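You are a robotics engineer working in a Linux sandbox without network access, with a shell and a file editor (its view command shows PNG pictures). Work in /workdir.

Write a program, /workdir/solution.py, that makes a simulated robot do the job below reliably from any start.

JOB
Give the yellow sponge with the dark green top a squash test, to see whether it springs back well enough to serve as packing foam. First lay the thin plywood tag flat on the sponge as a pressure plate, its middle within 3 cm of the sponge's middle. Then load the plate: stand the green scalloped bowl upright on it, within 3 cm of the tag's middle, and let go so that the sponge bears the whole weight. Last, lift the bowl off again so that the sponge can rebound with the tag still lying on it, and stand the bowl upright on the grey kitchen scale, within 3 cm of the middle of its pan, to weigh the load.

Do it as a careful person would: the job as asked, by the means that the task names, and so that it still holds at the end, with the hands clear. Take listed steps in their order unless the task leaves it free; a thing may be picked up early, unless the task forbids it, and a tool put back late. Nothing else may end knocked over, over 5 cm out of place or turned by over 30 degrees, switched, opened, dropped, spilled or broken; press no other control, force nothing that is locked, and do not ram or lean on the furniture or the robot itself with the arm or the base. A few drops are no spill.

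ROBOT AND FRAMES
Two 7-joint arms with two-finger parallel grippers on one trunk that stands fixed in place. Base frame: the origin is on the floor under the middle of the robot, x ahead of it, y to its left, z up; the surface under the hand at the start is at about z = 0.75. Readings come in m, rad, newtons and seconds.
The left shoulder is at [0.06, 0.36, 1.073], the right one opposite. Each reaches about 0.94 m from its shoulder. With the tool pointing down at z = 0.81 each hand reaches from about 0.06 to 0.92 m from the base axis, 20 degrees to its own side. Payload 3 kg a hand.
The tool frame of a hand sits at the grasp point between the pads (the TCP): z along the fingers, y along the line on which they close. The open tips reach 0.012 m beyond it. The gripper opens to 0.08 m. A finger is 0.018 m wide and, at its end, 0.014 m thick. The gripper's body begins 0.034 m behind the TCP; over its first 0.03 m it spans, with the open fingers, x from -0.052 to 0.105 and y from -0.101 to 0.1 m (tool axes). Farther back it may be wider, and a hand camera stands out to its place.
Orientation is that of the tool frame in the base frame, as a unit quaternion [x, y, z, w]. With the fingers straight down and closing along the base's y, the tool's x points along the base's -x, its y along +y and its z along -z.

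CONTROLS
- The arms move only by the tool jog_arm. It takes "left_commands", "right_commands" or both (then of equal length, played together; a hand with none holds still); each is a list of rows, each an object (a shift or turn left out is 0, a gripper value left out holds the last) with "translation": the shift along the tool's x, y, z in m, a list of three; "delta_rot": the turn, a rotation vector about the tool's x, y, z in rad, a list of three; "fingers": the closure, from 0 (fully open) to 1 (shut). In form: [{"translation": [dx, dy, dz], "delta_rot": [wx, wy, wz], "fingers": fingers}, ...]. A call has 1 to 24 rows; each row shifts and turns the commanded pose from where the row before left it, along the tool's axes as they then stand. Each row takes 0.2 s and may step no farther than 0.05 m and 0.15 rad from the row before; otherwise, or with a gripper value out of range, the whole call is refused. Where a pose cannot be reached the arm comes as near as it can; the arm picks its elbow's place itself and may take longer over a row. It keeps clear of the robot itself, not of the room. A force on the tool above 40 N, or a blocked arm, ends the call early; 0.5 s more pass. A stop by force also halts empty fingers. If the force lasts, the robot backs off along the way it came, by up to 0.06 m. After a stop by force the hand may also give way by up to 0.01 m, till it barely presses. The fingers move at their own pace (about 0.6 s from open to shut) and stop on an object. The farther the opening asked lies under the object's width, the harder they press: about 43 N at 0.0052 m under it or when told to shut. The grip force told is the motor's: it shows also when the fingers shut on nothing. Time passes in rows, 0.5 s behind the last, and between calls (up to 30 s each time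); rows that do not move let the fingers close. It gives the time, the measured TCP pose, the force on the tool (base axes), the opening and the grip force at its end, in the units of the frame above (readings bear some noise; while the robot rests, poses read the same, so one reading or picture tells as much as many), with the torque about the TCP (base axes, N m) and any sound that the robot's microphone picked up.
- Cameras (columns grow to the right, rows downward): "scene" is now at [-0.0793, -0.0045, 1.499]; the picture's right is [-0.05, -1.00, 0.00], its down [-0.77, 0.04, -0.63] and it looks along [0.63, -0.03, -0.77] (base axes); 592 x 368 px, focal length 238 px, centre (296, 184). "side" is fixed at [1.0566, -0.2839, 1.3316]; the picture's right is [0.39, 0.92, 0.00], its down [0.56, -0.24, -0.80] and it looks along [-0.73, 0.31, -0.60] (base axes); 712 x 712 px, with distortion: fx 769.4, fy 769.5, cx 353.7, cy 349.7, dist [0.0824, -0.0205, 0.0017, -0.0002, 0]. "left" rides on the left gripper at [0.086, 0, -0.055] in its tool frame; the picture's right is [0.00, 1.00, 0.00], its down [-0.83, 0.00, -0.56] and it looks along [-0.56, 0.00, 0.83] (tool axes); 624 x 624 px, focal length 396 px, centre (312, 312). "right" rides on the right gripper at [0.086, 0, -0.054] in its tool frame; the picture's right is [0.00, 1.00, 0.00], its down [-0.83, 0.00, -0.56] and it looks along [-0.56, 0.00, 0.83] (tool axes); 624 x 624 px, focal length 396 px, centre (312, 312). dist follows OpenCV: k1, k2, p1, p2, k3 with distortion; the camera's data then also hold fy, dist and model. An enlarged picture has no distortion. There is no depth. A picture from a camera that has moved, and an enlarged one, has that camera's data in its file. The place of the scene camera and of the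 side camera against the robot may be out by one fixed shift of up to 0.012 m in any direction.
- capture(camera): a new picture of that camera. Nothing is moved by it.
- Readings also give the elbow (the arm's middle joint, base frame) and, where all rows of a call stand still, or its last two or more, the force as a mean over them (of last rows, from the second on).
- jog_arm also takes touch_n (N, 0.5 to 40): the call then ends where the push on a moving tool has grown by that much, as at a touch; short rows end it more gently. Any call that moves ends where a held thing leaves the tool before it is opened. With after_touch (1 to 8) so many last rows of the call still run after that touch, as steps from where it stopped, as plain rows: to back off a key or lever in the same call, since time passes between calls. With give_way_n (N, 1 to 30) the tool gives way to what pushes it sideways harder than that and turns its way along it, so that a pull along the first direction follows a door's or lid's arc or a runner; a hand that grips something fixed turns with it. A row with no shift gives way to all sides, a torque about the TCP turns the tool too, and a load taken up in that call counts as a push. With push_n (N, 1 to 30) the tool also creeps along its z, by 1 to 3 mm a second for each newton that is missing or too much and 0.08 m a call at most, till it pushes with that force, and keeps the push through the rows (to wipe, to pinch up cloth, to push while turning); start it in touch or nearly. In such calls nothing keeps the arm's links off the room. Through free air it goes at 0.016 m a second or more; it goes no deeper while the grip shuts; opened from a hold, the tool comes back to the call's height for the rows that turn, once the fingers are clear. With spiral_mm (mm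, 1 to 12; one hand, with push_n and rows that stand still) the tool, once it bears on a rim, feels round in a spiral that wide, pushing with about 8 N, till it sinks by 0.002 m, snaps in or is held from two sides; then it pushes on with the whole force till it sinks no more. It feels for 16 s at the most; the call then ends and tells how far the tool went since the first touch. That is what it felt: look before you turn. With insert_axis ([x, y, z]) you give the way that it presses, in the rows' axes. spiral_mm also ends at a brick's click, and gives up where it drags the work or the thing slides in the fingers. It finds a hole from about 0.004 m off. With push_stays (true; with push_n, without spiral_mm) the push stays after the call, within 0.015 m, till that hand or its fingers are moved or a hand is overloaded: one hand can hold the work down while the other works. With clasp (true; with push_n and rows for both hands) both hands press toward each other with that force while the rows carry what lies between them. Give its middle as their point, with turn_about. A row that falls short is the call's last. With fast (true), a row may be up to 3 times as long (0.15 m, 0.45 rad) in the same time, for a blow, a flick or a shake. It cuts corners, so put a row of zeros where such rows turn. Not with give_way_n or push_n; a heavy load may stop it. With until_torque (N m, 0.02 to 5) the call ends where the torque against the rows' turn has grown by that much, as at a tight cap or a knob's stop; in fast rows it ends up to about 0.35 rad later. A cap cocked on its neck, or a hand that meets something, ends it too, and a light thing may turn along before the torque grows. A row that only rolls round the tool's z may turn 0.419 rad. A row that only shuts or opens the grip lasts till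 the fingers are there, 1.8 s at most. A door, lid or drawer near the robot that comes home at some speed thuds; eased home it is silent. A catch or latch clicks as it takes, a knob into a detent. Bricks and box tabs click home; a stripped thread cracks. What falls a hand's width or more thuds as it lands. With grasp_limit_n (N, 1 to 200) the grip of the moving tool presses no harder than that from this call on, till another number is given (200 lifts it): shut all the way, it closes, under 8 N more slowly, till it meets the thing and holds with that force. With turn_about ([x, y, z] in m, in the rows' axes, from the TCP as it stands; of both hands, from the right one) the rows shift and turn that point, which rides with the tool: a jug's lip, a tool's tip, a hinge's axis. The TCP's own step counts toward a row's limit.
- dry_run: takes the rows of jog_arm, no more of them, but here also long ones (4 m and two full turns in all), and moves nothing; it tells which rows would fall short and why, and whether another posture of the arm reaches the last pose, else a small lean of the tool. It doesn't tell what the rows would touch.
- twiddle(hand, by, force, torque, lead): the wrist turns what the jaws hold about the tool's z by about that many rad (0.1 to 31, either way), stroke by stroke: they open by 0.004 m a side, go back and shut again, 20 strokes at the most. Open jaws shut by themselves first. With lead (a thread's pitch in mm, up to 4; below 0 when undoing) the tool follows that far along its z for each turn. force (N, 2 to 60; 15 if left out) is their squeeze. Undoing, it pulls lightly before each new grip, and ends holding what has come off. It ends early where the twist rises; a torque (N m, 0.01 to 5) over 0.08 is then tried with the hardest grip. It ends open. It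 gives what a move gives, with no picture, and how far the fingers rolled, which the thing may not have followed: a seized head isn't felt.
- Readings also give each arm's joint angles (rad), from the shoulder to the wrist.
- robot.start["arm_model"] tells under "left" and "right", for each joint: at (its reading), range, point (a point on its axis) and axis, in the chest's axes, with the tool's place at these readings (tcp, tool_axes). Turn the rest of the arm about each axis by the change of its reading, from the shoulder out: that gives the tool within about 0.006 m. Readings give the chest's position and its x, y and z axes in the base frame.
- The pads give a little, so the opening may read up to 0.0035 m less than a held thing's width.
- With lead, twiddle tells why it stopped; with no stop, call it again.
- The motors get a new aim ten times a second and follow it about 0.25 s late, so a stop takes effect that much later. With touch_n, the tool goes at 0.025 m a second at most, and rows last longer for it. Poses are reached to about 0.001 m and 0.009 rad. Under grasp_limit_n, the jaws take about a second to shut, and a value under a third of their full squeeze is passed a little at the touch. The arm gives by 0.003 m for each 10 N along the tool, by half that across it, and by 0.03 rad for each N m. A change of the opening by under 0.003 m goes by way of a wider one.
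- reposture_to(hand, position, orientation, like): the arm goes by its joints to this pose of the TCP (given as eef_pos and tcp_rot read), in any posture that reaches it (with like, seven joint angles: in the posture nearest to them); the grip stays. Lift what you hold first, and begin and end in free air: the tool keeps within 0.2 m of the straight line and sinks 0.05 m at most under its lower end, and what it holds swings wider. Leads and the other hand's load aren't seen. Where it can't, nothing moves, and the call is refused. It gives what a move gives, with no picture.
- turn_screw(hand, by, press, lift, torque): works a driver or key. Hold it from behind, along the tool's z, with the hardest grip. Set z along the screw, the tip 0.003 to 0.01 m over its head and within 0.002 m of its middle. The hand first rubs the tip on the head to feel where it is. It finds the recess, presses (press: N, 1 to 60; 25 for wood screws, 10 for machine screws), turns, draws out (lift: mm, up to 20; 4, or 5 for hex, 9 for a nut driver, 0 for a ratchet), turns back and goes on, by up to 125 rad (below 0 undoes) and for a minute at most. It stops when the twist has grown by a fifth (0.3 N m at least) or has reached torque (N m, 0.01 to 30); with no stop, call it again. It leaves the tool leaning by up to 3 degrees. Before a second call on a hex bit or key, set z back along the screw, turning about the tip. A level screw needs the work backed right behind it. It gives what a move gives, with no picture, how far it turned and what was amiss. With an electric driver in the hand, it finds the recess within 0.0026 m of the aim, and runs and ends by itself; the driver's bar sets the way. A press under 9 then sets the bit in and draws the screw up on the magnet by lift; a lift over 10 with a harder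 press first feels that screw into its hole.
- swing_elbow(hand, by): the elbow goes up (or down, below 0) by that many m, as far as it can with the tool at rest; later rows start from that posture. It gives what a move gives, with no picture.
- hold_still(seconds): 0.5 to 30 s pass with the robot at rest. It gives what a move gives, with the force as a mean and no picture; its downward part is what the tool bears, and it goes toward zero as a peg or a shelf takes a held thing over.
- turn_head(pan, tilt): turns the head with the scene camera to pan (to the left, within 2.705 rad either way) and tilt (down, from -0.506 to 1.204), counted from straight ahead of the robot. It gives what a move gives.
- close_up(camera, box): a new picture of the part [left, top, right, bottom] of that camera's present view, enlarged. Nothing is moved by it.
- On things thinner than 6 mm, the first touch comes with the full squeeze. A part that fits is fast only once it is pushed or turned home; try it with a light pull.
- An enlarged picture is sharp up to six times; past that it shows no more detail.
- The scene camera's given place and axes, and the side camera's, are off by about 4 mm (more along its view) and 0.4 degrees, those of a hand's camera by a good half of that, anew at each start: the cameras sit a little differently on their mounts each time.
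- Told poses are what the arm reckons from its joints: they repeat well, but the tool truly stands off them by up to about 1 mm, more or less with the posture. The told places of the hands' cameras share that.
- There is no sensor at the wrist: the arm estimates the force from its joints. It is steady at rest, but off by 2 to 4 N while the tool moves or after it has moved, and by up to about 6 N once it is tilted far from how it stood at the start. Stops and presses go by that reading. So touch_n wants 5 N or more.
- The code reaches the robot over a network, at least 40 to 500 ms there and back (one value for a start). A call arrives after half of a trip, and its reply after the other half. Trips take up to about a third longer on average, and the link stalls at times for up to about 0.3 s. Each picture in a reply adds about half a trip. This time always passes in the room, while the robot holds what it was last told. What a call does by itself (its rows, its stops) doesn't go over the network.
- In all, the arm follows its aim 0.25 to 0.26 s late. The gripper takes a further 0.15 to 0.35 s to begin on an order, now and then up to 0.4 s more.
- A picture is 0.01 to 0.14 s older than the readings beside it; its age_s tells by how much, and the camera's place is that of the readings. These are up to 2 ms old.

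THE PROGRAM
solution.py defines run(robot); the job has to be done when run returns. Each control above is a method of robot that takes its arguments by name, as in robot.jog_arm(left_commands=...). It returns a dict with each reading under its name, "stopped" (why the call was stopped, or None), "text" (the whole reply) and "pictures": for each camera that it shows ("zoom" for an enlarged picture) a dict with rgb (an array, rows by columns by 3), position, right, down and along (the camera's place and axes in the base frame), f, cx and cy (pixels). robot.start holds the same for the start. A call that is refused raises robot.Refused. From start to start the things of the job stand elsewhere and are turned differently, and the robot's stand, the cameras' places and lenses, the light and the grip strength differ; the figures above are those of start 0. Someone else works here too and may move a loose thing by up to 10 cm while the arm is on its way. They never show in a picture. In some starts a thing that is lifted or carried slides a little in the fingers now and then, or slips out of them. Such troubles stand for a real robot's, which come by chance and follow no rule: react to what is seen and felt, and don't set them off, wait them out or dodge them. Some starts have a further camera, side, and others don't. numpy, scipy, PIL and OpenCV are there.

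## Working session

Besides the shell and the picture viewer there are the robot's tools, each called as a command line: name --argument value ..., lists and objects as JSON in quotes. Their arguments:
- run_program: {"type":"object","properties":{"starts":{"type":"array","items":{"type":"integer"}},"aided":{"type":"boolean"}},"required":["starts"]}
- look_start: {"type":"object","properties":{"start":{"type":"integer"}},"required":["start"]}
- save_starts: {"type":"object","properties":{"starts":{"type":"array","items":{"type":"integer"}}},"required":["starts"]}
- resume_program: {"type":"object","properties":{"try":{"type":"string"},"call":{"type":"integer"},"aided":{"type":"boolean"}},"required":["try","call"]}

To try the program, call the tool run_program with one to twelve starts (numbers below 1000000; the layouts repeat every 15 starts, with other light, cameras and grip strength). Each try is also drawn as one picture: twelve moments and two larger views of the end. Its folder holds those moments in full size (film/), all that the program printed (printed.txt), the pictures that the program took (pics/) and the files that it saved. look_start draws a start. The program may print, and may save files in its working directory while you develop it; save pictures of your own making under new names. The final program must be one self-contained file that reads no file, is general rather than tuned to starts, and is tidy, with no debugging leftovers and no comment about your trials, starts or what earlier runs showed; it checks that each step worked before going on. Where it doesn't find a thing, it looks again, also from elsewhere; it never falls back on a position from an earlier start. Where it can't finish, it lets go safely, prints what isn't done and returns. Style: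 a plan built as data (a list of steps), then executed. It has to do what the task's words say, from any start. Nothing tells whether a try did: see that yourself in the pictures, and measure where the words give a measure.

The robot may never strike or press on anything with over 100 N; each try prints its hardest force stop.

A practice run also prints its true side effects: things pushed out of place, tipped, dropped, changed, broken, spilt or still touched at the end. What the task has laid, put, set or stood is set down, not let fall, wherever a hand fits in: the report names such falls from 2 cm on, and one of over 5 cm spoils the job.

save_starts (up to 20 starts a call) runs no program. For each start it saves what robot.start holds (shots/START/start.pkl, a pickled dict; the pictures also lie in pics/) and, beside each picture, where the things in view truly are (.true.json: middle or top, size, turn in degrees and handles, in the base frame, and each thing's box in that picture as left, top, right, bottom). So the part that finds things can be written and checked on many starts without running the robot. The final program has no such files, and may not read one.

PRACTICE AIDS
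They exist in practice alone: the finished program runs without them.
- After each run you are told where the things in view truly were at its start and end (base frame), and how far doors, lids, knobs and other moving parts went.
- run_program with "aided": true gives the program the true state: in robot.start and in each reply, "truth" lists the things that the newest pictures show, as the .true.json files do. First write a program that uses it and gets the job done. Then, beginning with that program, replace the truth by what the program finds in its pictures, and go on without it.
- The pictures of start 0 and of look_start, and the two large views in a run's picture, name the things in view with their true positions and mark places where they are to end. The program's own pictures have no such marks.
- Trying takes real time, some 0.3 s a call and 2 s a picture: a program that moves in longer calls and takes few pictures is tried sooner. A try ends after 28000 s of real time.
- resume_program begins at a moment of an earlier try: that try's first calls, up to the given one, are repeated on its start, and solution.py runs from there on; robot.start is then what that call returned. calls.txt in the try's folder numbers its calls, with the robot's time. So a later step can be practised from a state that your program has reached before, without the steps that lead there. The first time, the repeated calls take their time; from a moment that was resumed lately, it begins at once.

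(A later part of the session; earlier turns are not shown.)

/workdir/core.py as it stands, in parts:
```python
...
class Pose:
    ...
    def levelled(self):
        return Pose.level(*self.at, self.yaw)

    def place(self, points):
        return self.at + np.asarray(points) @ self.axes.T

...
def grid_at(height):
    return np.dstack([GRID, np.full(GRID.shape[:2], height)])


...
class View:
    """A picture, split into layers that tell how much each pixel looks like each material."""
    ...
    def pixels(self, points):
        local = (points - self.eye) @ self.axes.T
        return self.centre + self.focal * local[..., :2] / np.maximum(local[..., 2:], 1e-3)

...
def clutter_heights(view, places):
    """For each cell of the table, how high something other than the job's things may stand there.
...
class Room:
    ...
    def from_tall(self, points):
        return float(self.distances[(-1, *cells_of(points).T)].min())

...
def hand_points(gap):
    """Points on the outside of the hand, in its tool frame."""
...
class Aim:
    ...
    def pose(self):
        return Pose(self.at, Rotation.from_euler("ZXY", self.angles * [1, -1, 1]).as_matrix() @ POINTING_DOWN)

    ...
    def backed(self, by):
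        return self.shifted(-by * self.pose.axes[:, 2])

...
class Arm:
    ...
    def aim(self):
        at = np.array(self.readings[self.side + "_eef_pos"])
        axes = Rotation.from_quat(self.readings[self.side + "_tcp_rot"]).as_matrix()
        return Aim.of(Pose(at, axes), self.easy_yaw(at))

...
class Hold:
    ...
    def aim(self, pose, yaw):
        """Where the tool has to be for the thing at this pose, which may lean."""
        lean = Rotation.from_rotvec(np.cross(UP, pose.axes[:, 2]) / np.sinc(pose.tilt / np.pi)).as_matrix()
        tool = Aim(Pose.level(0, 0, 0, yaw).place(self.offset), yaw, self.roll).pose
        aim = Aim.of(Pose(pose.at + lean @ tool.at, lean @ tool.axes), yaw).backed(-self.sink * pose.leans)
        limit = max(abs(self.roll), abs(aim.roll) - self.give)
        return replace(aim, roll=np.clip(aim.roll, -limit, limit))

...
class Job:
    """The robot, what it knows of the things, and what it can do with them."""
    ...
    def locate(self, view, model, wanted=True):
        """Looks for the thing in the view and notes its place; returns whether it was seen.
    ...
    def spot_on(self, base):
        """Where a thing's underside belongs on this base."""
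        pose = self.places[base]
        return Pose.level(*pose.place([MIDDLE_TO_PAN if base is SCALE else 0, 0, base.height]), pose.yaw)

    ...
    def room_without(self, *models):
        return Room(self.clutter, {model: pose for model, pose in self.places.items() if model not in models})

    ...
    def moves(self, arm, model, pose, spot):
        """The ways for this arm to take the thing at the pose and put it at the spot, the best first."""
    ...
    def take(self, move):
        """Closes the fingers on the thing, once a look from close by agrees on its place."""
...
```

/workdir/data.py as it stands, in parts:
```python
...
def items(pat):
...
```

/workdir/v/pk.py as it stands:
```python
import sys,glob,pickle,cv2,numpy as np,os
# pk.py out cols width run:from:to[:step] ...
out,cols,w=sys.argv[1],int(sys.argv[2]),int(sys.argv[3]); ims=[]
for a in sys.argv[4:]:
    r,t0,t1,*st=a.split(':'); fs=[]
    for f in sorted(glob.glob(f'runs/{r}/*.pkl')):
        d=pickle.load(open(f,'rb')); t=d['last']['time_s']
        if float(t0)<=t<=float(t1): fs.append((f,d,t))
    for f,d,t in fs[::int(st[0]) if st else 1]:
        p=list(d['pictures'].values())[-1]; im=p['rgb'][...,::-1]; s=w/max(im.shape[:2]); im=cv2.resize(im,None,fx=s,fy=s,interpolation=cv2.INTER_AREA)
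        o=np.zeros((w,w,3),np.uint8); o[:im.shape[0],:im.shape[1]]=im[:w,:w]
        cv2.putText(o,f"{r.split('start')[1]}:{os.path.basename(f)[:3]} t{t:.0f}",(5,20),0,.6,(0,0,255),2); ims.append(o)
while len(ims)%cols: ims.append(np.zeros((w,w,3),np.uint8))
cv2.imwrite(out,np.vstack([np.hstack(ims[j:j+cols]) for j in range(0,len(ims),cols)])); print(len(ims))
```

```bash
cd /workdir && cat v/rooms.py | head -50; cat > v/cl.py <<'EOF'
import sys,glob,json,cv2,numpy as np,importlib,os
sys.path.insert(0,'.')
C=importlib.import_module(os.environ.get('MOD','core'))
def load(f):
    d=json.load(open(f[:-4]+'.json')); d['rgb']=cv2.imread(f)[...,::-1].copy(); return d
class R:
    start={}
def survey(f):
    job=C.Job(R); view=C.View(load(f))
    for m in (C.SCALE,C.SPONGE,C.TAG,C.BOWL): job.locate(view,m)
    job.clutter=C.clutter_heights(view,job.places)
    return job,view
def draw(job,view,f):
    im=cv2.imread(f); px=view.pixels(C.grid_at(C.TABLE)).astype(np.float32)
    top=cv2.remap(im,px[...,0],px[...,1],cv2.INTER_LINEAR)
    top=cv2.resize(top,None,fx=2,fy=2); cl=cv2.resize(job.clutter,None,fx=2,fy=2,interpolation=cv2.INTER_NEAREST)
    top[cl>0.1]=(top[cl>0.1]*0.6+np.array([0,0,100])).astype(np.uint8)
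    m=(cl>0)&(cl<0.1); top[m]=(top[m]*0.6+np.array([100,0,0])).astype(np.uint8)
    return top[::-1,::-1].copy()
if __name__=='__main__':
    ims=[]
    for f in sys.argv[1:]:
        job,view=survey(f); print(f,{m.name:p.at.round(3).tolist() for m,p in job.places.items()})
        ims.append(draw(job,view,f))
    cv2.imwrite('/tmp/m.png',np.vstack(ims)); print(ims[0].shape)
EOF
python v/cl.py runs/044_start11225/pics/006_zoom.png; cp runs/044_start11225/pics/006_zoom.png /tmp/z.png
```

```text
import sys,glob,re,pickle,numpy as np
sys.path.insert(0,'/workdir')
import core as C
M={m.name:m for m in (C.SCALE,C.SPONGE,C.TAG,C.BOWL)}
out=[];hov=[]
for f in sorted(glob.glob('runs/*/log.txt')):
    txt=open(f).read()
    if int(f[5:8])<14 or '## done: find' not in txt: continue
    L=txt.splitlines(); places={}; clutter=None; ov=None; state=None; err=0
    for l in L:
        m=re.match(r' +see (\w+) True (\[.*?\]) yaw (-?\d+) tilt (\d+)(?: err ([\d.]+))?',l)
        if m:
            places[M[m[1]]]=C.Pose.level(*eval(m[2]),np.radians(int(m[3])))
            if m[1]=='tag': err=float(m[5] or 0)
        m=re.match(r' *(\d+) t=.* close_u',l)
        if m and clutter is None: ov=f[:-7]+'%03d.pkl'%int(m[1])
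        if '## done: find' in l and clutter is None:
            try: clutter=C.clutter_heights(C.View(pickle.load(open(ov,'rb'))['pictures']['zoom']),places)
            except Exception as e: break
        m=re.search(r'jog_arm (\S+) [lr](\[.*?\]) yaw=(-?\d+) gap=([\d.]+)',l)
        if m and clutter is not None and re.search(r'(sight|approach|free_tag|slide_tag)/(travel/)?(move|land/feel)$|free_tag$',m[1]):
            a=C.Aim(np.array(eval(m[2])),np.radians(int(m[3])))
            if 'sight' in m[1] and float(m[4])<.05: continue
            r=C.Room(clutter,{}).from_tall(a.pose.place(C.hand_points(float(m[4]))))
            (out if 'free_tag' in m[1] or 'slide_tag' in m[1] else hov).append((round(r,3),f[5:-8].replace('start',''),'FALSE' if err>30 else ''))
for n,x in (('stroke',out),('hover',hov)):
    w={}
    for r,k,e in x: w[k+e]=min(w.get(k+e,1),r)
    print(n,len(x),sorted((r,k) for k,r in w.items())[:16])
runs/044_start11225/pics/006_zoom.png {'scale': [0.601, -0.101, 0.75], 'sponge': [0.459, 0.124, 0.75], 'tag': [0.633, 0.139, 0.75], 'bowl': [0.625, 0.271, 0.75]}
(380, 530, 3)
```

View /tmp/m.png

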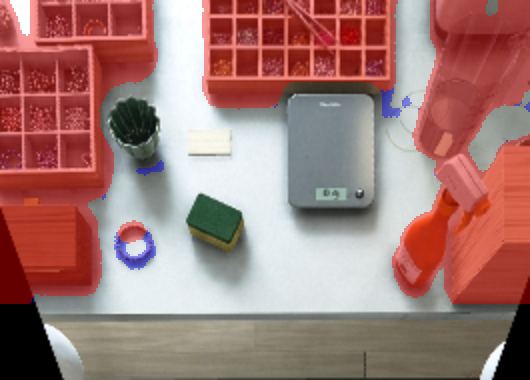

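View /tmp/z.png

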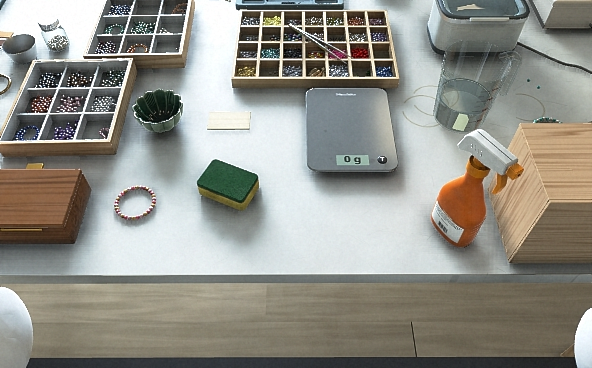

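```bash
cd /workdir && cat build.sh; cat > v/cl2.py <<'EOF'
import sys; sys.path.insert(0,'v')
from cl import *
class R2:
    start={'left_eef_pos':[0.46,0.44,1.13],'left_tcp_rot':[0,1,0,0],'right_eef_pos':[0.46,-0.44,1.13],'right_tcp_rot':[0,1,0,0]}
R.start=R2.start
job,view=survey('runs/044_start11225/pics/006_zoom.png')
for f in ('006','010','014','018'):
    v=C.View(load(f'runs/044_start11225/pics/{f}_zoom.png')); job.locate(v,C.TAG)
    m=job.moves(job.arm,C.TAG,job.places[C.TAG].levelled(),job.spot_on(C.SPONGE))[0]
    room=job.room_without()
    print(f,job.places[C.TAG].at.round(4),round(m.take.yaw,2),m.hold.offset,round(m.take.room,3),room.from_tall(m.take.aim.backed(C.HOVER).pose.place(C.hand_points(m.hold.opening))))
EOF
python v/cl2.py; tail -70 dev_solution.py; cat lg2.sh
```

```text
#!/bin/sh
cd /workdir; cat src/*.py > core.py
006 [0.6331 0.1395 0.75  ] -1.57 (0, 0, 0.0126) -0.036 -0.03638000413775444
010 [0.6331 0.1396 0.75  ] -1.57 (0, 0, 0.0126) -0.036 -0.03638000413775444
014 [0.6331 0.1396 0.75  ] -1.57 (0, 0, 0.0126) -0.036 -0.03638000413775444
018 [0.6331 0.1396 0.75  ] -1.58 (0, 0, 0.0126) -0.033 -0.03255999833345413
import sys; sys.path.insert(0,'/workdir')
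import wrap
def run(robot):
    core,P=wrap.load(robot)
    core.run(P)
#!/bin/bash
# lg2.sh run t_from t_to pattern-of-things-to-drop
awk -v a=$2 -v b=$3 '{ if (match($0,/ t= *[0-9.]+/)) t=substr($0,RSTART+3,RLENGTH-3)+0; if (t>=a && t<=b) print }' runs/$1/log.txt | grep -v -E "see ($4)|capture" | grep -v "dry_run.*Fz=[-0-9.]*$" | sed -E 's/ [a-z_\/]*\/([a-z_]+\/[a-z_]+) / \1 /; s/cpu=[0-9.]+ //; s/jog_arm //; s/ +/ /g; s/([^0-9])0\.([0-9])/\1.\2/g; s/gap=[.0-9]*//; s/t= ?[0-9.]+ //; s/Fz=[-0-9.]+//; s/STOP:.*/STOP/' | sed -E "s/\|($5)[^|]*//g" | cut -c1-130
```

```bash
cd /workdir && cp dev_solution.py solution.py
```

```text
(no output)
```

run_program --starts '[11225]' --aided true

```text
start 11225: the program ran to its end; ended at 700 s after 432 calls; force stops 0; side effects: green bowl tipped; picture: runs/045_start11225/film.png
truly, at the start (base frame, m): plywood gift tag middle [0.632, 0.14, 0.751], turned 90.0 degrees; sponge middle [0.46, 0.126, 0.766]; green scalloped bowl middle [0.624, 0.273, 0.775], turned -96.0 degrees; kitchen scale pan top [0.618, -0.1, 0.768], turned -90.0 degrees; kitchen scale tare button middle [0.514, -0.155, 0.769], slid to -0.0 (shut 0.0, open 0.002); kitchen scale middle [0.6, -0.1, 0.759], turned -90.0 degrees; glue remover spray trigger middle [0.344, -0.28, 0.93], turned to -0.0 degrees (shut 0.0, open 20.0); glue remover spray middle [0.37, -0.265, 0.862], turned 30.0 degrees; pink bead strand middle [0.573, 0.382, 0.759]; measuring jug middle [0.65, -0.34, 0.822], turned -70.0 degrees; ash gem box middle [0.661, 0.46, 0.769], turned 91.0 degrees; jewellery box lid middle [0.405, 0.46, 0.806], turned to -0.0 degrees (shut 0.0, open 100.0); beaded wire bangle middle [0.43, 0.29, 0.753], turned 90.0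 degrees; green bead strand middle [0.746, -0.132, 0.758]; green bead strand middle [0.757, -0.149, 0.756]; peach bead strand middle [0.756, -0.052, 0.759]
truly, at the end (base frame, m): plywood gift tag middle [0.464, 0.127, 0.784], turned 65.0 degrees; sponge middle [0.46, 0.126, 0.766]; green scalloped bowl middle [0.521, 0.027, 0.78], turned -70.0 degrees; kitchen scale pan top [0.618, -0.1, 0.768], turned -90.0 degrees; toggles drawer middle [0.389, -0.399, 0.884], slid to 0.0 (shut 0.0, open 0.11); steel hoops drawer middle [0.389, -0.506, 0.884], slid to 0.0 (shut 0.0, open 0.11); glue remover spray trigger middle [0.344, -0.28, 0.93], turned to -0.0 degrees (shut 0.0, open 20.0); star charms drawer middle [0.389, -0.614, 0.884], slid to 0.0 (shut 0.0, open 0.11); wood beads drawer middle [0.389, -0.399, 0.828], slid to 0.0 (shut 0.0, open 0.11); brass wire drawer middle [0.389, -0.506, 0.828], slid to 0.0 (shut 0.0, open 0.11); findings chest middle [0.385, -0.56, 0.837], turned 90.0 degrees; jewellery box lid middle [0.405, 0.46, 0.806], turned to -0.0 degrees (shut 0.0, open 100.0); glue remover spray middle [0.37, -0.265, 0.862], turned 30.0 degrees; repairs drawer middle [0.389, -0.399, 0.772], slid to 0.0 (shut 0.0, open 0.11); walnut jewellery box middle [0.405, 0.46, 0.775], turned 90.0 degrees; tags drawer middle [0.389, -0.506, 0.772], slid to 0.0 (shut 0.0, open 0.11)
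truly, parts that move: kitchen scale tare button slides from 0 (shut) to 2 (open) mm: -0 at the start, -0 to -0 on the way, -0 at the end; glue remover spray trigger turns from 0 (shut) to 20 (open) degrees: -0 at the start, -0 to -0 on the way, -0 at the end; jewellery box lid turns from 0 (shut) to 100 (open) degrees: -0 at the start, -0 to -0 on the way, -0 at the end; toggles drawer slides from 0 (shut) to 110 (open) mm: 0 at the start, 0 to 0 on the way, 0 at the end; wood beads drawer slides from 0 (shut) to 110 (open) mm: 0 at the start, 0 to 0 on the way, 0 at the end; brass wire drawer slides from 0 (shut) to 110 (open) mm: 0 at the start, 0 to 0 on the way, 0 at the end; repairs drawer slides from 0 (shut) to 110 (open) mm: 0 at the start, 0 to 0 on the way, 0 at the end; tags drawer slides from 0 (shut) to 110 (open) mm: 0 at the start, 0 to 0 on the way, 0 at the end
t=12 tag wasn't where it had been
t=15 tag wasn't where it had been
t=18 tag wasn't where it had been
t=22 tag wasn't where it had been
t=28 slide
t=131 bowl slipped out of the fingers
t=172 bowl wasn't where it had been
t=192 bowl has moved
t=253 bowl wasn't where it had been
t=296 bowl wasn't where it had been
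t=330 bowl has moved
t=375 bowl wasn't where it had been
t=421 bowl wasn't where it had been
t=472 hand fell short of its aim
t=540 hand fell short of its aim
t=579 hand fell short of its aim
t=616 hand fell short of its aim
t=656 hand fell short of its aim
t=695 hand fell short of its aim
t=700 not done: stand the bowl on the scale; see that the tag stil
```

```bash
cd /workdir && cp solution_v6.py.txt solution.py; ls -d runs/045*; grep -v -E "see (scale|sponge|bowl)|capture|dry_run" runs/045_start11225/log.txt | cut -c1-260 | sed -n 1,75p
```

```text
runs/045_start11225
  1 t=   2.2 cpu=0.00 jog_arm survey/search/overview/clear_hands/park/move l[0.4604, 0.44, 1.13] yaw=0 gap=0.0800 Fz=0.1 | tag [0.632, 0.14, 0.751] 90.0 0 |bowl [0.624, 0.273, 0.775] -96.0 0 |onge [0.46, 0.126, 0.766]  
  2 t=   5.6 cpu=0.00 jog_arm survey/search/overview/clear_hands/park/move r[0.4592, -0.4406, 1.1304] yaw=-0 gap=0.0800 Fz=0.1 | tag [0.632, 0.14, 0.751] 90.0 0 |bowl [0.624, 0.273, 0.775] -96.0 0 |onge [0.46, 0.126, 0.766]  
  3 t=   7.3 cpu=0.00 turn_he survey/search/overview r[0.4595, -0.4403, 1.1304] yaw=-0 gap=0.0800 Fz=0.6 | tag [0.632, 0.14, 0.751] 90.0 0 |bowl [0.624, 0.273, 0.775] -96.0 0 |onge [0.46, 0.126, 0.766]  
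  5 t=   7.3 cpu=0.03 close_u survey/search/overview r[0.4595, -0.4403, 1.1304] yaw=-0 gap=0.0800 Fz=0.6 | tag [0.632, 0.14, 0.751] 90.0 0 |bowl [0.624, 0.273, 0.775] -96.0 0 |onge [0.46, 0.126, 0.766]  
      see tag True [0.6329, 0.1383, 0.75] yaw 91 tilt 0 err 1.9
## done: find the four things
      choose (0, 0, 0.0126) 0.072 take -89 put -115 room -0.036 putroom 0.041
  7 t=  11.5 cpu=0.02 turn_he transfer/approach/sight/search/overview l[0.4602, 0.4397, 1.13] yaw=-0 gap=0.0800 Fz=-0.4 | tag [0.632, 0.14, 0.751] 90.0 0 |bowl [0.624, 0.273, 0.775] -96.0 0 |onge [0.46, 0.126, 0.766]  
  9 t=  11.5 cpu=0.02 close_u transfer/approach/sight/search/overview l[0.4602, 0.4397, 1.13] yaw=-0 gap=0.0800 Fz=-0.4 | tag [0.632, 0.14, 0.751] 90.0 0 |bowl [0.624, 0.273, 0.775] -96.0 0 |onge [0.46, 0.126, 0.766]  
      see tag True [0.633, 0.139, 0.75] yaw 93 tilt 0 err 1.4
## setback: the tag wasn't where it had been
      choose (0, 0, 0.0126) 0.072 take -87 put -115 room -0.036 putroom 0.041
 11 t=  14.8 cpu=0.01 turn_he transfer/approach/sight/search/overview l[0.4602, 0.4397, 1.13] yaw=-0 gap=0.0800 Fz=0.6 | tag [0.632, 0.14, 0.751] 90.0 0 |bowl [0.624, 0.273, 0.775] -96.0 0 |onge [0.46, 0.126, 0.766]  
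 13 t=  14.8 cpu=0.03 close_u transfer/approach/sight/search/overview l[0.4602, 0.4397, 1.13] yaw=-0 gap=0.0800 Fz=0.6 | tag [0.632, 0.14, 0.751] 90.0 0 |bowl [0.624, 0.273, 0.775] -96.0 0 |onge [0.46, 0.126, 0.766]  
      see tag True [0.633, 0.1395, 0.75] yaw 90 tilt 0 err 1.1
## setback: the tag wasn't where it had been
      choose (0, 0, 0.0126) 0.072 take -90 put -115 room -0.036 putroom 0.041
 15 t=  18.2 cpu=0.02 turn_he transfer/approach/sight/search/overview l[0.4602, 0.4397, 1.13] yaw=-0 gap=0.0800 Fz=0.6 | tag [0.632, 0.14, 0.751] 90.0 0 |bowl [0.624, 0.273, 0.775] -96.0 0 |onge [0.46, 0.126, 0.766]  
 17 t=  18.2 cpu=0.02 close_u transfer/approach/sight/search/overview l[0.4602, 0.4397, 1.13] yaw=-0 gap=0.0800 Fz=0.6 | tag [0.632, 0.14, 0.751] 90.0 0 |bowl [0.624, 0.273, 0.775] -96.0 0 |onge [0.46, 0.126, 0.766]  
      see tag True [0.633, 0.139, 0.75] yaw 93 tilt 0 err 1.4
## setback: the tag wasn't where it had been
      choose (0, 0, 0.0126) 0.072 take -87 put -115 room -0.036 putroom 0.041
 19 t=  21.6 cpu=0.02 turn_he transfer/approach/sight/search/overview l[0.4602, 0.4397, 1.13] yaw=-0 gap=0.0800 Fz=0.4 | tag [0.632, 0.14, 0.751] 90.0 0 |bowl [0.624, 0.273, 0.775] -96.0 0 |onge [0.46, 0.126, 0.766]  
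 21 t=  21.6 cpu=0.02 close_u transfer/approach/sight/search/overview l[0.4602, 0.4397, 1.13] yaw=-0 gap=0.0800 Fz=0.4 | tag [0.632, 0.14, 0.751] 90.0 0 |bowl [0.624, 0.273, 0.775] -96.0 0 |onge [0.46, 0.126, 0.766]  
      see tag True [0.6329, 0.1394, 0.75] yaw 90 tilt 0 err 1.1
## setback: the tag wasn't where it had been
      choose (0, 0, 0.0126) 0.072 take -90 put -115 room -0.033 putroom 0.041
 23 t=  28.2 cpu=0.03 jog_arm transfer/approach/sight/travel/move l[0.6331, 0.1396, 0.893] yaw=-90 gap=0.0720 Fz=1.2 | tag [0.632, 0.14, 0.751] 90.0 0 |bowl [0.624, 0.273, 0.775] -96.0 0 |onge [0.46, 0.126, 0.766]  
      see tag True [0.6352, 0.138, 0.75] yaw 90 tilt 0 err 3.7
## slide
 25 t=  32.1 cpu=0.38 jog_arm transfer/approach/free_tag/travel/move l[0.6353, 0.1387, 0.8946] yaw=-30 gap=0.0000 Fz=1.7 | tag [0.632, 0.14, 0.751] 90.0 0 |bowl [0.624, 0.273, 0.775] -96.0 0 |onge [0.46, 0.126, 0.766]  
 26 t=  33.5 cpu=0.00 jog_arm transfer/approach/free_tag/move l[0.6348, 0.1377, 0.8211] yaw=-30 gap=0.0000 Fz=-0.2 | tag [0.632, 0.14, 0.751] 90.0 0 |bowl [0.624, 0.273, 0.775] -96.0 0 |onge [0.46, 0.126, 0.766]  
      see tag True [0.6363, 0.1417, 0.75] yaw 89 tilt 0 err 4.7
 28 t=  35.4 cpu=0.09 jog_arm transfer/approach/free_tag/move l[0.635, 0.138, 0.7843] yaw=-30 gap=0.0000 Fz=2.1 | tag [0.632, 0.14, 0.751] 90.0 0 |bowl [0.624, 0.273, 0.775] -96.0 0 |onge [0.46, 0.126, 0.766]  
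 29 t=  37.5 cpu=0.00 jog_arm transfer/approach/free_tag/land/feel l[0.6352, 0.1379, 0.7677] yaw=-30 gap=0.0000 Fz=1.9 | tag [0.632, 0.14, 0.751] 90.0 0 |bowl [0.624, 0.273, 0.775] -96.0 0 |onge [0.46, 0.126, 0.766]  
 30 t=  40.7 cpu=0.00 jog_arm transfer/approach/free_tag/land/feel l[0.6356, 0.1379, 0.7653] yaw=-30 gap=0.0000 Fz=1.4 | tag [0.632, 0.14, 0.751] 90.0 0 |bowl [0.624, 0.273, 0.775] -96.0 0 |onge [0.46, 0.126, 0.766]   STOP:stopped in row 12 (left hand): the fo
 31 t=  45.9 cpu=0.00 jog_arm transfer/approach/free_tag l[0.5661, 0.0977, 0.7655] yaw=-30 gap=0.0000 Fz=7.9 | tag [0.57, 0.102, 0.751] 89.0 0 |bowl [0.624, 0.273, 0.775] -96.0 0 |onge [0.46, 0.126, 0.766]  
 32 t=  48.2 cpu=0.00 jog_arm transfer/approach/free_tag/draw_back/move l[0.5659, 0.0984, 0.9126] yaw=-30 gap=0.0000 Fz=-0.1 | tag [0.569, 0.102, 0.751] 89.0 0 |bowl [0.624, 0.273, 0.775] -96.0 0 |onge [0.46, 0.126, 0.766]  
      choose (0.024, 0, 0.0126) 0.072 take -90 put -115 room 0.024 putroom 0.059
 34 t=  52.3 cpu=0.03 jog_arm transfer/approach/sight/travel/move l[0.5659, 0.0741, 0.8924] yaw=-90 gap=0.0723 Fz=1.5 | tag [0.569, 0.102, 0.751] 89.0 0 |bowl [0.624, 0.273, 0.775] -96.0 0 |onge [0.46, 0.126, 0.766]  
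      see tag True [0.5729, 0.1009, 0.75] yaw 90 tilt 0 err 4.0
      choose (0.024, 0, 0.0126) 0.072 take -90 put -115 room 0.028 putroom 0.059
 37 t=  55.5 cpu=0.00 jog_arm transfer/take/move l[0.5728, 0.0762, 0.813] yaw=-90 gap=0.0723 Fz=1.7 | tag [0.569, 0.102, 0.751] 89.0 0 |bowl [0.624, 0.273, 0.775] -96.0 0 |onge [0.46, 0.126, 0.766]  
      see tag True [0.5725, 0.1004, 0.75] yaw 90 tilt 0 err 3.9
 39 t=  57.7 cpu=0.24 jog_arm transfer/take/reach_down/move l[0.5725, 0.0762, 0.7807] yaw=-90 gap=0.0723 Fz=1.0 | tag [0.569, 0.102, 0.751] 89.0 0 |bowl [0.624, 0.273, 0.775] -96.0 0 |onge [0.46, 0.126, 0.766]  
 40 t=  59.8 cpu=0.00 jog_arm transfer/take/reach_down/land/feel l[0.5722, 0.0765, 0.7654] yaw=-91 gap=0.0723 Fz=1.7 | tag [0.569, 0.102, 0.751] 89.0 0 |bowl [0.624, 0.273, 0.775] -96.0 0 |onge [0.46, 0.126, 0.766]  
 41 t=  63.1 cpu=0.00 jog_arm transfer/take/reach_down/land/feel l[0.5721, 0.0767, 0.7625] yaw=-91 gap=0.0723 Fz=1.2 | tag [0.569, 0.102, 0.751] 89.0 0 |bowl [0.624, 0.273, 0.775] -96.0 0 |onge [0.46, 0.126, 0.766]   STOP:stopped in row 11 (left hand): the for
 42 t=  64.2 cpu=0.00 jog_arm transfer/take/reach_down/move l[0.572, 0.0766, 0.7627] yaw=-90 gap=0.0722 Fz=1.9 | tag [0.569, 0.102, 0.751] 89.0 0 |bowl [0.624, 0.273, 0.775] -96.0 0 |onge [0.46, 0.126, 0.766]  
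 43 t=  66.4 cpu=0.00 jog_arm transfer/take/set_gap l[0.572, 0.0765, 0.7627] yaw=-90 gap=0.0470 Fz=1.1 | tag [0.573, 0.103, 0.752] 89.0 0 |bowl [0.624, 0.273, 0.775] -96.0 0 |onge [0.46, 0.126, 0.766]  
 44 t=  67.9 cpu=0.01 jog_arm transfer/bring_over/carry_to/carry/move l[0.5713, 0.0764, 0.8161] yaw=-90 gap=0.0470 Fz=0.9 | tag [0.572, 0.103, 0.805] 89.0 0 |bowl [0.624, 0.273, 0.775] -96.0 0 |onge [0.46, 0.126, 0.766]  
 45 t=  70.1 cpu=0.00 jog_arm transfer/bring_over/carry_to/carry/move l[0.4506, 0.1035, 0.8497] yaw=-115 gap=0.0470 Fz=-0.1 | tag [0.461, 0.127, 0.837] 65.0 2 |bowl [0.624, 0.273, 0.775] -96.0 0 |onge [0.46, 0.126, 0.766]  
 47 t=  72.3 cpu=0.18 jog_arm transfer/put/carry/move l[0.4525, 0.1019, 0.807] yaw=-114 gap=0.0470 Fz=0.9 | tag [0.463, 0.126, 0.795] 65.0 2 |bowl [0.624, 0.273, 0.775] -96.0 0 |onge [0.46, 0.126, 0.766]  
 48 t=  74.5 cpu=0.00 jog_arm transfer/put/feel l[0.4524, 0.1027, 0.7964] yaw=-115 gap=0.0470 Fz=2.6 | tag [0.463, 0.127, 0.784] 65.0 2 |bowl [0.624, 0.273, 0.775] -96.0 0 |onge [0.46, 0.126, 0.766]  
 49 t=  76.0 cpu=0.00 jog_arm transfer/put/let_go/set_gap l[0.4524, 0.1026, 0.7964] yaw=-115 gap=0.0600 Fz=1.8 | tag [0.463, 0.126, 0.784] 65.0 0 |bowl [0.624, 0.273, 0.775] -96.0 0 |onge [0.46, 0.126, 0.766]  
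 50 t=  78.2 cpu=0.00 jog_arm transfer/put/let_go/draw_back/move l[0.4524, 0.1019, 0.9142] yaw=-115 gap=0.0600 Fz=0.1 | tag [0.463, 0.126, 0.784] 65.0 0 |bowl [0.624, 0.273, 0.775] -96.0 0 |onge [0.46, 0.126, 0.766]  
      see tag True [0.4664, 0.1238, 0.782] yaw -115 tilt 0 err 4.1
## done: lay the tag on the sponge
      choose (0, -0.043, 0.043) 0.036 take -45 put 0 room 0.013 putroom 0.090
 53 t=  83.9 cpu=0.03 jog_arm transfer/approach/sight/travel/move l[0.5755, 0.2219, 0.9201] yaw=-45 gap=0.0360 Fz=0.4 | tag [0.463, 0.126, 0.784] 65.0 0 |bowl [0.624, 0.273, 0.775] -96.0 0 |onge [0.46, 0.126, 0.766]  
      choose (0, -0.043, 0.043) 0.036 take -45 put -15 room 0.009 putroom 0.084
 56 t=  86.8 cpu=0.00 jog_arm transfer/take/move l[0.5897, 0.234, 0.8418] yaw=-45 gap=0.0360 Fz=1.4 | tag [0.463, 0.126, 0.784] 65.0 0 |bowl [0.624, 0.273, 0.775] -96.0 0 |onge [0.46, 0.126, 0.766]  
 58 t=  88.8 cpu=0.08 jog_arm transfer/take/reach_astride/move l[0.5938, 0.2392, 0.8209] yaw=-45 gap=0.0360 Fz=1.1 | tag [0.463, 0.126, 0.784] 65.0 0 |bowl [0.624, 0.273, 0.775] -96.0 0 |onge [0.46, 0.126, 0.766]  
 59 t=  91.4 cpu=0.00 jog_arm transfer/take/reach_astride/feel l[0.5988, 0.2424, 0.7926] yaw=-45 gap=0.0360 Fz=1.3 | tag [0.463, 0.126, 0.784] 65.0 0 |bowl [0.624, 0.273, 0.775] -96.0 0 |onge [0.46, 0.126, 0.766]  
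 60 t=  93.1 cpu=0.00 jog_arm transfer/take/set_gap l[0.5991, 0.2429, 0.7927] yaw=-45 gap=0.0054 Fz=0.2 | tag [0.463, 0.126, 0.784] 65.0 0 |bowl [0.629, 0.275, 0.775] -99.0 1 |onge [0.46, 0.126, 0.766]  
 61 t=  94.7 cpu=0.02 jog_arm transfer/bring_over/carry_to/carry/move l[0.5987, 0.2433, 0.8496] yaw=-45 gap=0.0054 Fz=-0.6 | tag [0.463, 0.126, 0.784] 65.0 0 |bowl [0.628, 0.275, 0.832] -99.0 1 |onge [0.46, 0.126, 0.766]  
 62 t=  97.4 cpu=0.00 jog_arm transfer/bring_over/carry_to/carry/move l[0.4547, 0.0832, 0.8679] yaw=-15 gap=0.0054 Fz=0.1 | tag [0.463, 0.126, 0.784] 65.0 0 |bowl [0.465, 0.125, 0.85] -70.0 0 |onge [0.46, 0.126, 0.766]  
      see tag True [0.4667, 0.1275, 0.782] yaw -115 tilt 0 err 4.0
 64 t=  99.6 cpu=0.33 jog_arm transfer/put/carry/move l[0.4559, 0.0849, 0.8527] yaw=-15 gap=0.0054 Fz=-0.3 | tag [0.463, 0.126, 0.784] 65.0 0 |bowl [0.466, 0.127, 0.835] -70.0 1 |onge [0.46, 0.126, 0.766]  
 65 t= 101.7 cpu=0.00 jog_arm transfer/put/lower_bowl/feel l[0.4553, 0.0863, 0.8352] yaw=-15 gap=0.0054 Fz=-0.8 | tag [0.463, 0.126, 0.784] 65.0 0 |bowl [0.465, 0.129, 0.818] -70.0 1 |onge [0.46, 0.126, 0.766]  
 66 t= 104.2 cpu=0.00 jog_arm transfer/put/lower_bowl/feel l[0.4557, 0.086, 0.8258] yaw=-15 gap=0.0054 Fz=3.6 | tag [0.464, 0.127, 0.783] 65.0 1 |bowl [0.466, 0.129, 0.809] -70.0 1 |onge [0.46, 0.126, 0.766]  
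 67 t= 106.6 cpu=0.00 jog_arm transfer/put/let_go/set_gap l[0.4556, 0.0863, 0.8265] yaw=-15 gap=0.0324 Fz=1.7 | tag [0.464, 0.127, 0.783] 65.0 0 |bowl [0.466, 0.129, 0.81] -70.0 0 |onge [0.46, 0.126, 0.766]  
 68 t= 108.8 cpu=0.00 jog_arm transfer/put/let_go/draw_back/move l[0.4478, 0.0617, 0.9448] yaw=-15 gap=0.0324 Fz=0.7 | tag [0.464, 0.127, 0.783] 65.0 0 |bowl [0.466, 0.129, 0.81] -70.0 0 |onge [0.46, 0.126, 0.766]  
## done: stand the bowl on the tag
 70 t= 113.7 cpu=0.33 hold_st leave_loaded l[0.4478, 0.0617, 0.9444] yaw=-15 gap=0.0324 Fz=1.6 | tag [0.464, 0.127, 0.783] 65.0 0 |bowl [0.466, 0.129, 0.81] -70.0 0 |onge [0.46, 0.126, 0.766]  
## done: let the sponge bear the bowl
```

```bash
cd /workdir; awk '{ if (match($0,/ t= *[0-9.]+/)) t=substr($0,RSTART+3,RLENGTH-3)+0; if (t>=113 && t<=300) print }' runs/045_start11225/log.txt | grep -v -E "see (scale|sponge|tag)|capture|dry_run|turn_he" | sed -E 's/ [a-z_\/]*\/([a-z_]+\/[a-z_]+) / \1 /; s/cpu=[0-9.]+ //; s/jog_arm //; s/\| tag [^|]*//; s/\|onge[^S]*//; s/ +/ /g' | cut -c1-190
```

```text
 70 t= 113.7 hold_st leave_loaded l[0.4478, 0.0617, 0.9444] yaw=-15 gap=0.0324 Fz=1.6 |bowl [0.466, 0.129, 0.81] -70.0 0 
 see bowl True [0.4693, 0.132, 0.785] yaw -10 tilt 0 err 4.5
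## done: let the sponge bear the bowl
 choose (0, -0.043, 0.043) 0.036 take -60 put -60 room 0.075 putroom 0.056
 73 t= 117.6 travel/move l[0.4094, 0.0967, 0.9554] yaw=-60 gap=0.0364 Fz=0.6 |bowl [0.466, 0.129, 0.81] -70.0 0 
 see bowl True [0.4705, 0.128, 0.785] yaw -10 tilt 0 err 4.6
 choose (0, -0.043, 0.043) 0.036 take -60 put -60 room 0.079 putroom 0.056
 76 t= 120.7 take/move l[0.4233, 0.1015, 0.8771] yaw=-60 gap=0.0364 Fz=1.1 |bowl [0.466, 0.129, 0.81] -70.0 0 
 see bowl True [0.4716, 0.1284, 0.785] yaw -9 tilt 0 err 5.6
 78 t= 123.0 reach_astride/move l[0.4302, 0.104, 0.855] yaw=-60 gap=0.0364 Fz=-0.5 |bowl [0.466, 0.129, 0.81] -70.0 0 
 79 t= 125.3 reach_astride/feel l[0.4336, 0.1073, 0.8281] yaw=-60 gap=0.0364 Fz=0.5 |bowl [0.466, 0.129, 0.81] -70.0 0 
 80 t= 126.9 take/set_gap l[0.4336, 0.1074, 0.8279] yaw=-60 gap=0.0033 Fz=0.8 |bowl [0.471, 0.129, 0.81] -74.0 1 
 81 t= 128.0 carry/move l[0.434, 0.1072, 0.8506] yaw=-60 gap=0.0033 Fz=0.8 |bowl [0.472, 0.129, 0.833] -74.0 1 
 82 t= 130.9 carry/move l[0.5393, -0.0499, 0.8495] yaw=-60 gap=0.0000 Fz=0.4 |bowl [0.522, 0.026, 0.78] -70.0 44 STOP:stopped in row 10 (left hand): the held thing left the tool; the command
## setback: the bowl slipped out of the fingers
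 83 t= 132.8 draw_back/move l[0.5213, -0.0598, 0.9483] yaw=-60 gap=0.0000 Fz=0.0 |bowl [0.521, 0.027, 0.78] -70.0 43 
 choose (0, -0.043, 0.043) 0.036 take -60 put -60 room 0.087 putroom 0.057
 85 t= 135.0 travel/move l[0.5153, -0.0635, 0.9388] yaw=-60 gap=0.0360 Fz=2.2 |bowl [0.521, 0.027, 0.78] -70.0 43 
 see bowl False
 87 t= 137.4 travel/move l[0.5263, -0.0572, 0.8794] yaw=-60 gap=0.0360 Fz=0.5 |bowl [0.521, 0.027, 0.78] -70.0 43 
 see bowl False
 90 t= 141.9 travel/move l[0.5157, 0.0074, 0.9378] yaw=-120 gap=0.0360 Fz=-0.1 |bowl [0.521, 0.027, 0.78] -70.0 43 
 see bowl False
 93 t= 147.7 travel/move l[0.5764, -0.0992, 0.9379] yaw=-0 gap=0.0360 Fz=1.4 |bowl [0.521, 0.027, 0.78] -70.0 43 
 see bowl False
 95 t= 153.3 park/move l[0.4585, 0.4405, 1.1291] yaw=0 gap=0.0360 Fz=1.3 |bowl [0.521, 0.027, 0.78] -70.0 43 
 98 t= 154.8 close_u search/overview l[0.4584, 0.4405, 1.129] yaw=0 gap=0.0360 Fz=2.7 |bowl [0.521, 0.027, 0.78] -70.0 43 
 see bowl False
 99 t= 159.9 travel/move l[0.4996, 0.15, 1.0399] yaw=-0 gap=0.0797 Fz=2.9 |bowl [0.521, 0.027, 0.78] -70.0 43 
 see bowl False
101 t= 164.0 travel/move l[0.5017, -0.1203, 1.0397] yaw=-34 gap=0.0797 Fz=3.0 |bowl [0.521, 0.027, 0.78] -70.0 43 
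 see bowl False
103 t= 168.1 travel/move l[0.3799, 0.0007, 1.0398] yaw=-92 gap=0.0797 Fz=0.6 |bowl [0.521, 0.027, 0.78] -70.0 43 
 see bowl False
105 t= 172.0 travel/move l[0.6203, 0.0514, 1.0392] yaw=-92 gap=0.0797 Fz=1.4 |bowl [0.521, 0.027, 0.78] -70.0 43 
 see bowl True [0.532, 0.0244, 0.75] yaw 2 tilt 0 err 11.3 BIG
## setback: the bowl wasn't where it had been
 choose (0, -0.043, 0.043) 0.036 take -90 put -90 room 0.036 putroom 0.074
108 t= 176.9 travel/move l[0.4619, 0.0235, 0.9201] yaw=-90 gap=0.0364 Fz=0.7 |bowl [0.521, 0.027, 0.78] -70.0 43 
 see bowl False
110 t= 179.7 travel/move l[0.4743, 0.0247, 0.8613] yaw=-90 gap=0.0364 Fz=1.6 |bowl [0.521, 0.027, 0.78] -70.0 43 
 see bowl False
113 t= 184.4 travel/move l[0.4972, 0.0846, 0.92] yaw=-150 gap=0.0364 Fz=0.3 |bowl [0.521, 0.027, 0.78] -70.0 43 
 see bowl True [0.5463, -0.0004, 0.7641] yaw 11 tilt 43 err 37.3 BIG
 choose (0, 0.043, 0.043) 0.036 take -135 put 15 room 0.055 putroom 0.047
116 t= 188.1 travel/move l[0.544, 0.0299, 0.9484] yaw=-135 gap=0.0364 Fz=0.7 |bowl [0.521, 0.027, 0.78] -70.0 43 
 see bowl True [0.5376, 0.0134, 0.7549] yaw -2 tilt 19 err 21.5 BIG
 choose (0, 0.043, 0.043) 0.036 take -120 put 15 room 0.050 putroom 0.047
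119 t= 191.5 take/move l[0.5636, 0.0112, 0.8558] yaw=-121 gap=0.0364 Fz=2.3 |bowl [0.521, 0.027, 0.78] -70.0 43 
 see bowl False
## setback: the bowl has moved
121 t= 194.8 draw_back/move l[0.5593, 0.0253, 0.949] yaw=-121 gap=0.0364 Fz=0.0 |bowl [0.521, 0.027, 0.78] -70.0 43 
 choose (0, -0.043, 0.043) 0.036 take -30 put -60 room 0.073 putroom 0.056
123 t= 199.0 travel/move l[0.4663, -0.0033, 0.9205] yaw=-29 gap=0.0364 Fz=0.4 |bowl [0.521, 0.027, 0.78] -70.0 43 
 see bowl False
125 t= 201.5 travel/move l[0.4847, -0.0081, 0.8633] yaw=-29 gap=0.0364 Fz=1.9 |bowl [0.521, 0.027, 0.78] -70.0 43 
 see bowl False
128 t= 208.9 travel/move l[0.5687, 0.0706, 0.9253] yaw=158 gap=0.0364 Fz=2.2 |bowl [0.521, 0.027, 0.78] -70.0 43 
129 t= 210.0 travel/move l[0.572, 0.0737, 0.9249] yaw=150 gap=0.0364 Fz=0.3 |bowl [0.521, 0.027, 0.78] -70.0 43 
 see bowl True [0.5236, 0.0246, 0.75] yaw -8 tilt 0 err 3.6
 choose (0, -0.043, 0.043) 0.036 take -90 put -90 room 0.036 putroom 0.067
132 t= 215.9 travel/move l[0.4551, 0.0245, 0.9204] yaw=-90 gap=0.0364 Fz=0.9 |bowl [0.521, 0.027, 0.78] -70.0 43 
 see bowl False
134 t= 218.4 travel/move l[0.4655, 0.0252, 0.8611] yaw=-90 gap=0.0364 Fz=2.1 |bowl [0.521, 0.027, 0.78] -70.0 43 
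 see bowl False
137 t= 223.2 travel/move l[0.4883, 0.0848, 0.9204] yaw=-150 gap=0.0364 Fz=1.5 |bowl [0.521, 0.027, 0.78] -70.0 43 
 see bowl False
140 t= 229.1 travel/move l[0.4882, -0.0356, 0.9195] yaw=-30 gap=0.0364 Fz=0.1 |bowl [0.521, 0.027, 0.78] -70.0 43 
 see bowl False
142 t= 234.5 park/move l[0.4615, 0.4395, 1.1306] yaw=-0 gap=0.0364 Fz=-0.8 |bowl [0.521, 0.027, 0.78] -70.0 43 
145 t= 235.9 close_u search/overview l[0.4617, 0.4395, 1.1304] yaw=-0 gap=0.0364 Fz=-0.1 |bowl [0.521, 0.027, 0.78] -70.0 43 
 see bowl False
146 t= 241.0 travel/move l[0.5019, 0.1499, 1.04] yaw=0 gap=0.0799 Fz=1.4 |bowl [0.521, 0.027, 0.78] -70.0 43 
 see bowl False
148 t= 245.2 travel/move l[0.4994, -0.1201, 1.0393] yaw=-35 gap=0.0799 Fz=1.1 |bowl [0.521, 0.027, 0.78] -70.0 43 
 see bowl False
150 t= 249.2 travel/move l[0.3806, 0.0002, 1.04] yaw=-91 gap=0.0799 Fz=1.5 |bowl [0.521, 0.027, 0.78] -70.0 43 
 see bowl False
152 t= 253.4 travel/move l[0.6196, 0.0499, 1.0406] yaw=-92 gap=0.0799 Fz=1.8 |bowl [0.521, 0.027, 0.78] -70.0 43 
 see bowl True [0.5302, 0.0238, 0.75] yaw 2 tilt 0 err 9.8 BIG
## setback: the bowl wasn't where it had been
 choose (0, -0.043, 0.043) 0.036 take -90 put -90 room 0.036 putroom 0.082
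155 t= 258.2 travel/move l[0.4603, 0.0226, 0.9196] yaw=-90 gap=0.0357 Fz=0.0 |bowl [0.521, 0.027, 0.78] -70.0 43 
 see bowl False
157 t= 260.8 travel/move l[0.4727, 0.0238, 0.8618] yaw=-90 gap=0.0357 Fz=1.8 |bowl [0.521, 0.027, 0.78] -70.0 43 
 see bowl False
160 t= 265.5 travel/move l[0.4952, 0.0848, 0.92] yaw=-150 gap=0.0357 Fz=0.6 |bowl [0.521, 0.027, 0.78] -70.0 43 
 see bowl False
163 t= 271.7 travel/move l[0.4951, -0.0366, 0.9193] yaw=-29 gap=0.0357 Fz=0.1 |bowl [0.521, 0.027, 0.78] -70.0 43 
 see bowl False
165 t= 277.1 park/move l[0.4625, 0.441, 1.1294] yaw=-0 gap=0.0357 Fz=0.8 |bowl [0.521, 0.027, 0.78] -70.0 43 
168 t= 278.6 close_u search/overview l[0.4625, 0.441, 1.1294] yaw=-0 gap=0.0357 Fz=1.3 |bowl [0.521, 0.027, 0.78] -70.0 43 
 see bowl False
169 t= 283.7 travel/move l[0.5006, 0.15, 1.0398] yaw=0 gap=0.0800 Fz=-0.2 |bowl [0.521, 0.027, 0.78] -70.0 43 
 see bowl False
171 t= 287.9 travel/move l[0.4995, -0.1197, 1.041] yaw=-34 gap=0.0800 Fz=1.1 |bowl [0.521, 0.027, 0.78] -70.0 43 
 see bowl False
173 t= 291.9 travel/move l[0.3805, 0.0003, 1.0395] yaw=-92 gap=0.0800 Fz=0.8 |bowl [0.521, 0.027, 0.78] -70.0 43 
 see bowl False
175 t= 296.0 travel/move l[0.6201, 0.0509, 1.0404] yaw=-92 gap=0.0800 Fz=1.4 |bowl [0.521, 0.027, 0.78] -70.0 43 
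 see bowl True [0.5299, 0.0238, 0.75] yaw -7 tilt 0 err 9.5 BIG
## setback: the bowl wasn't where it had been
 choose (0, -0.043, 0.043) 0.036 take -90 put -90 room 0.034 putroom 0.078
```

```bash
cd /workdir && python v/pk.py /tmp/m.png 4 400 045_start11225:115:215
```

```text
20
```

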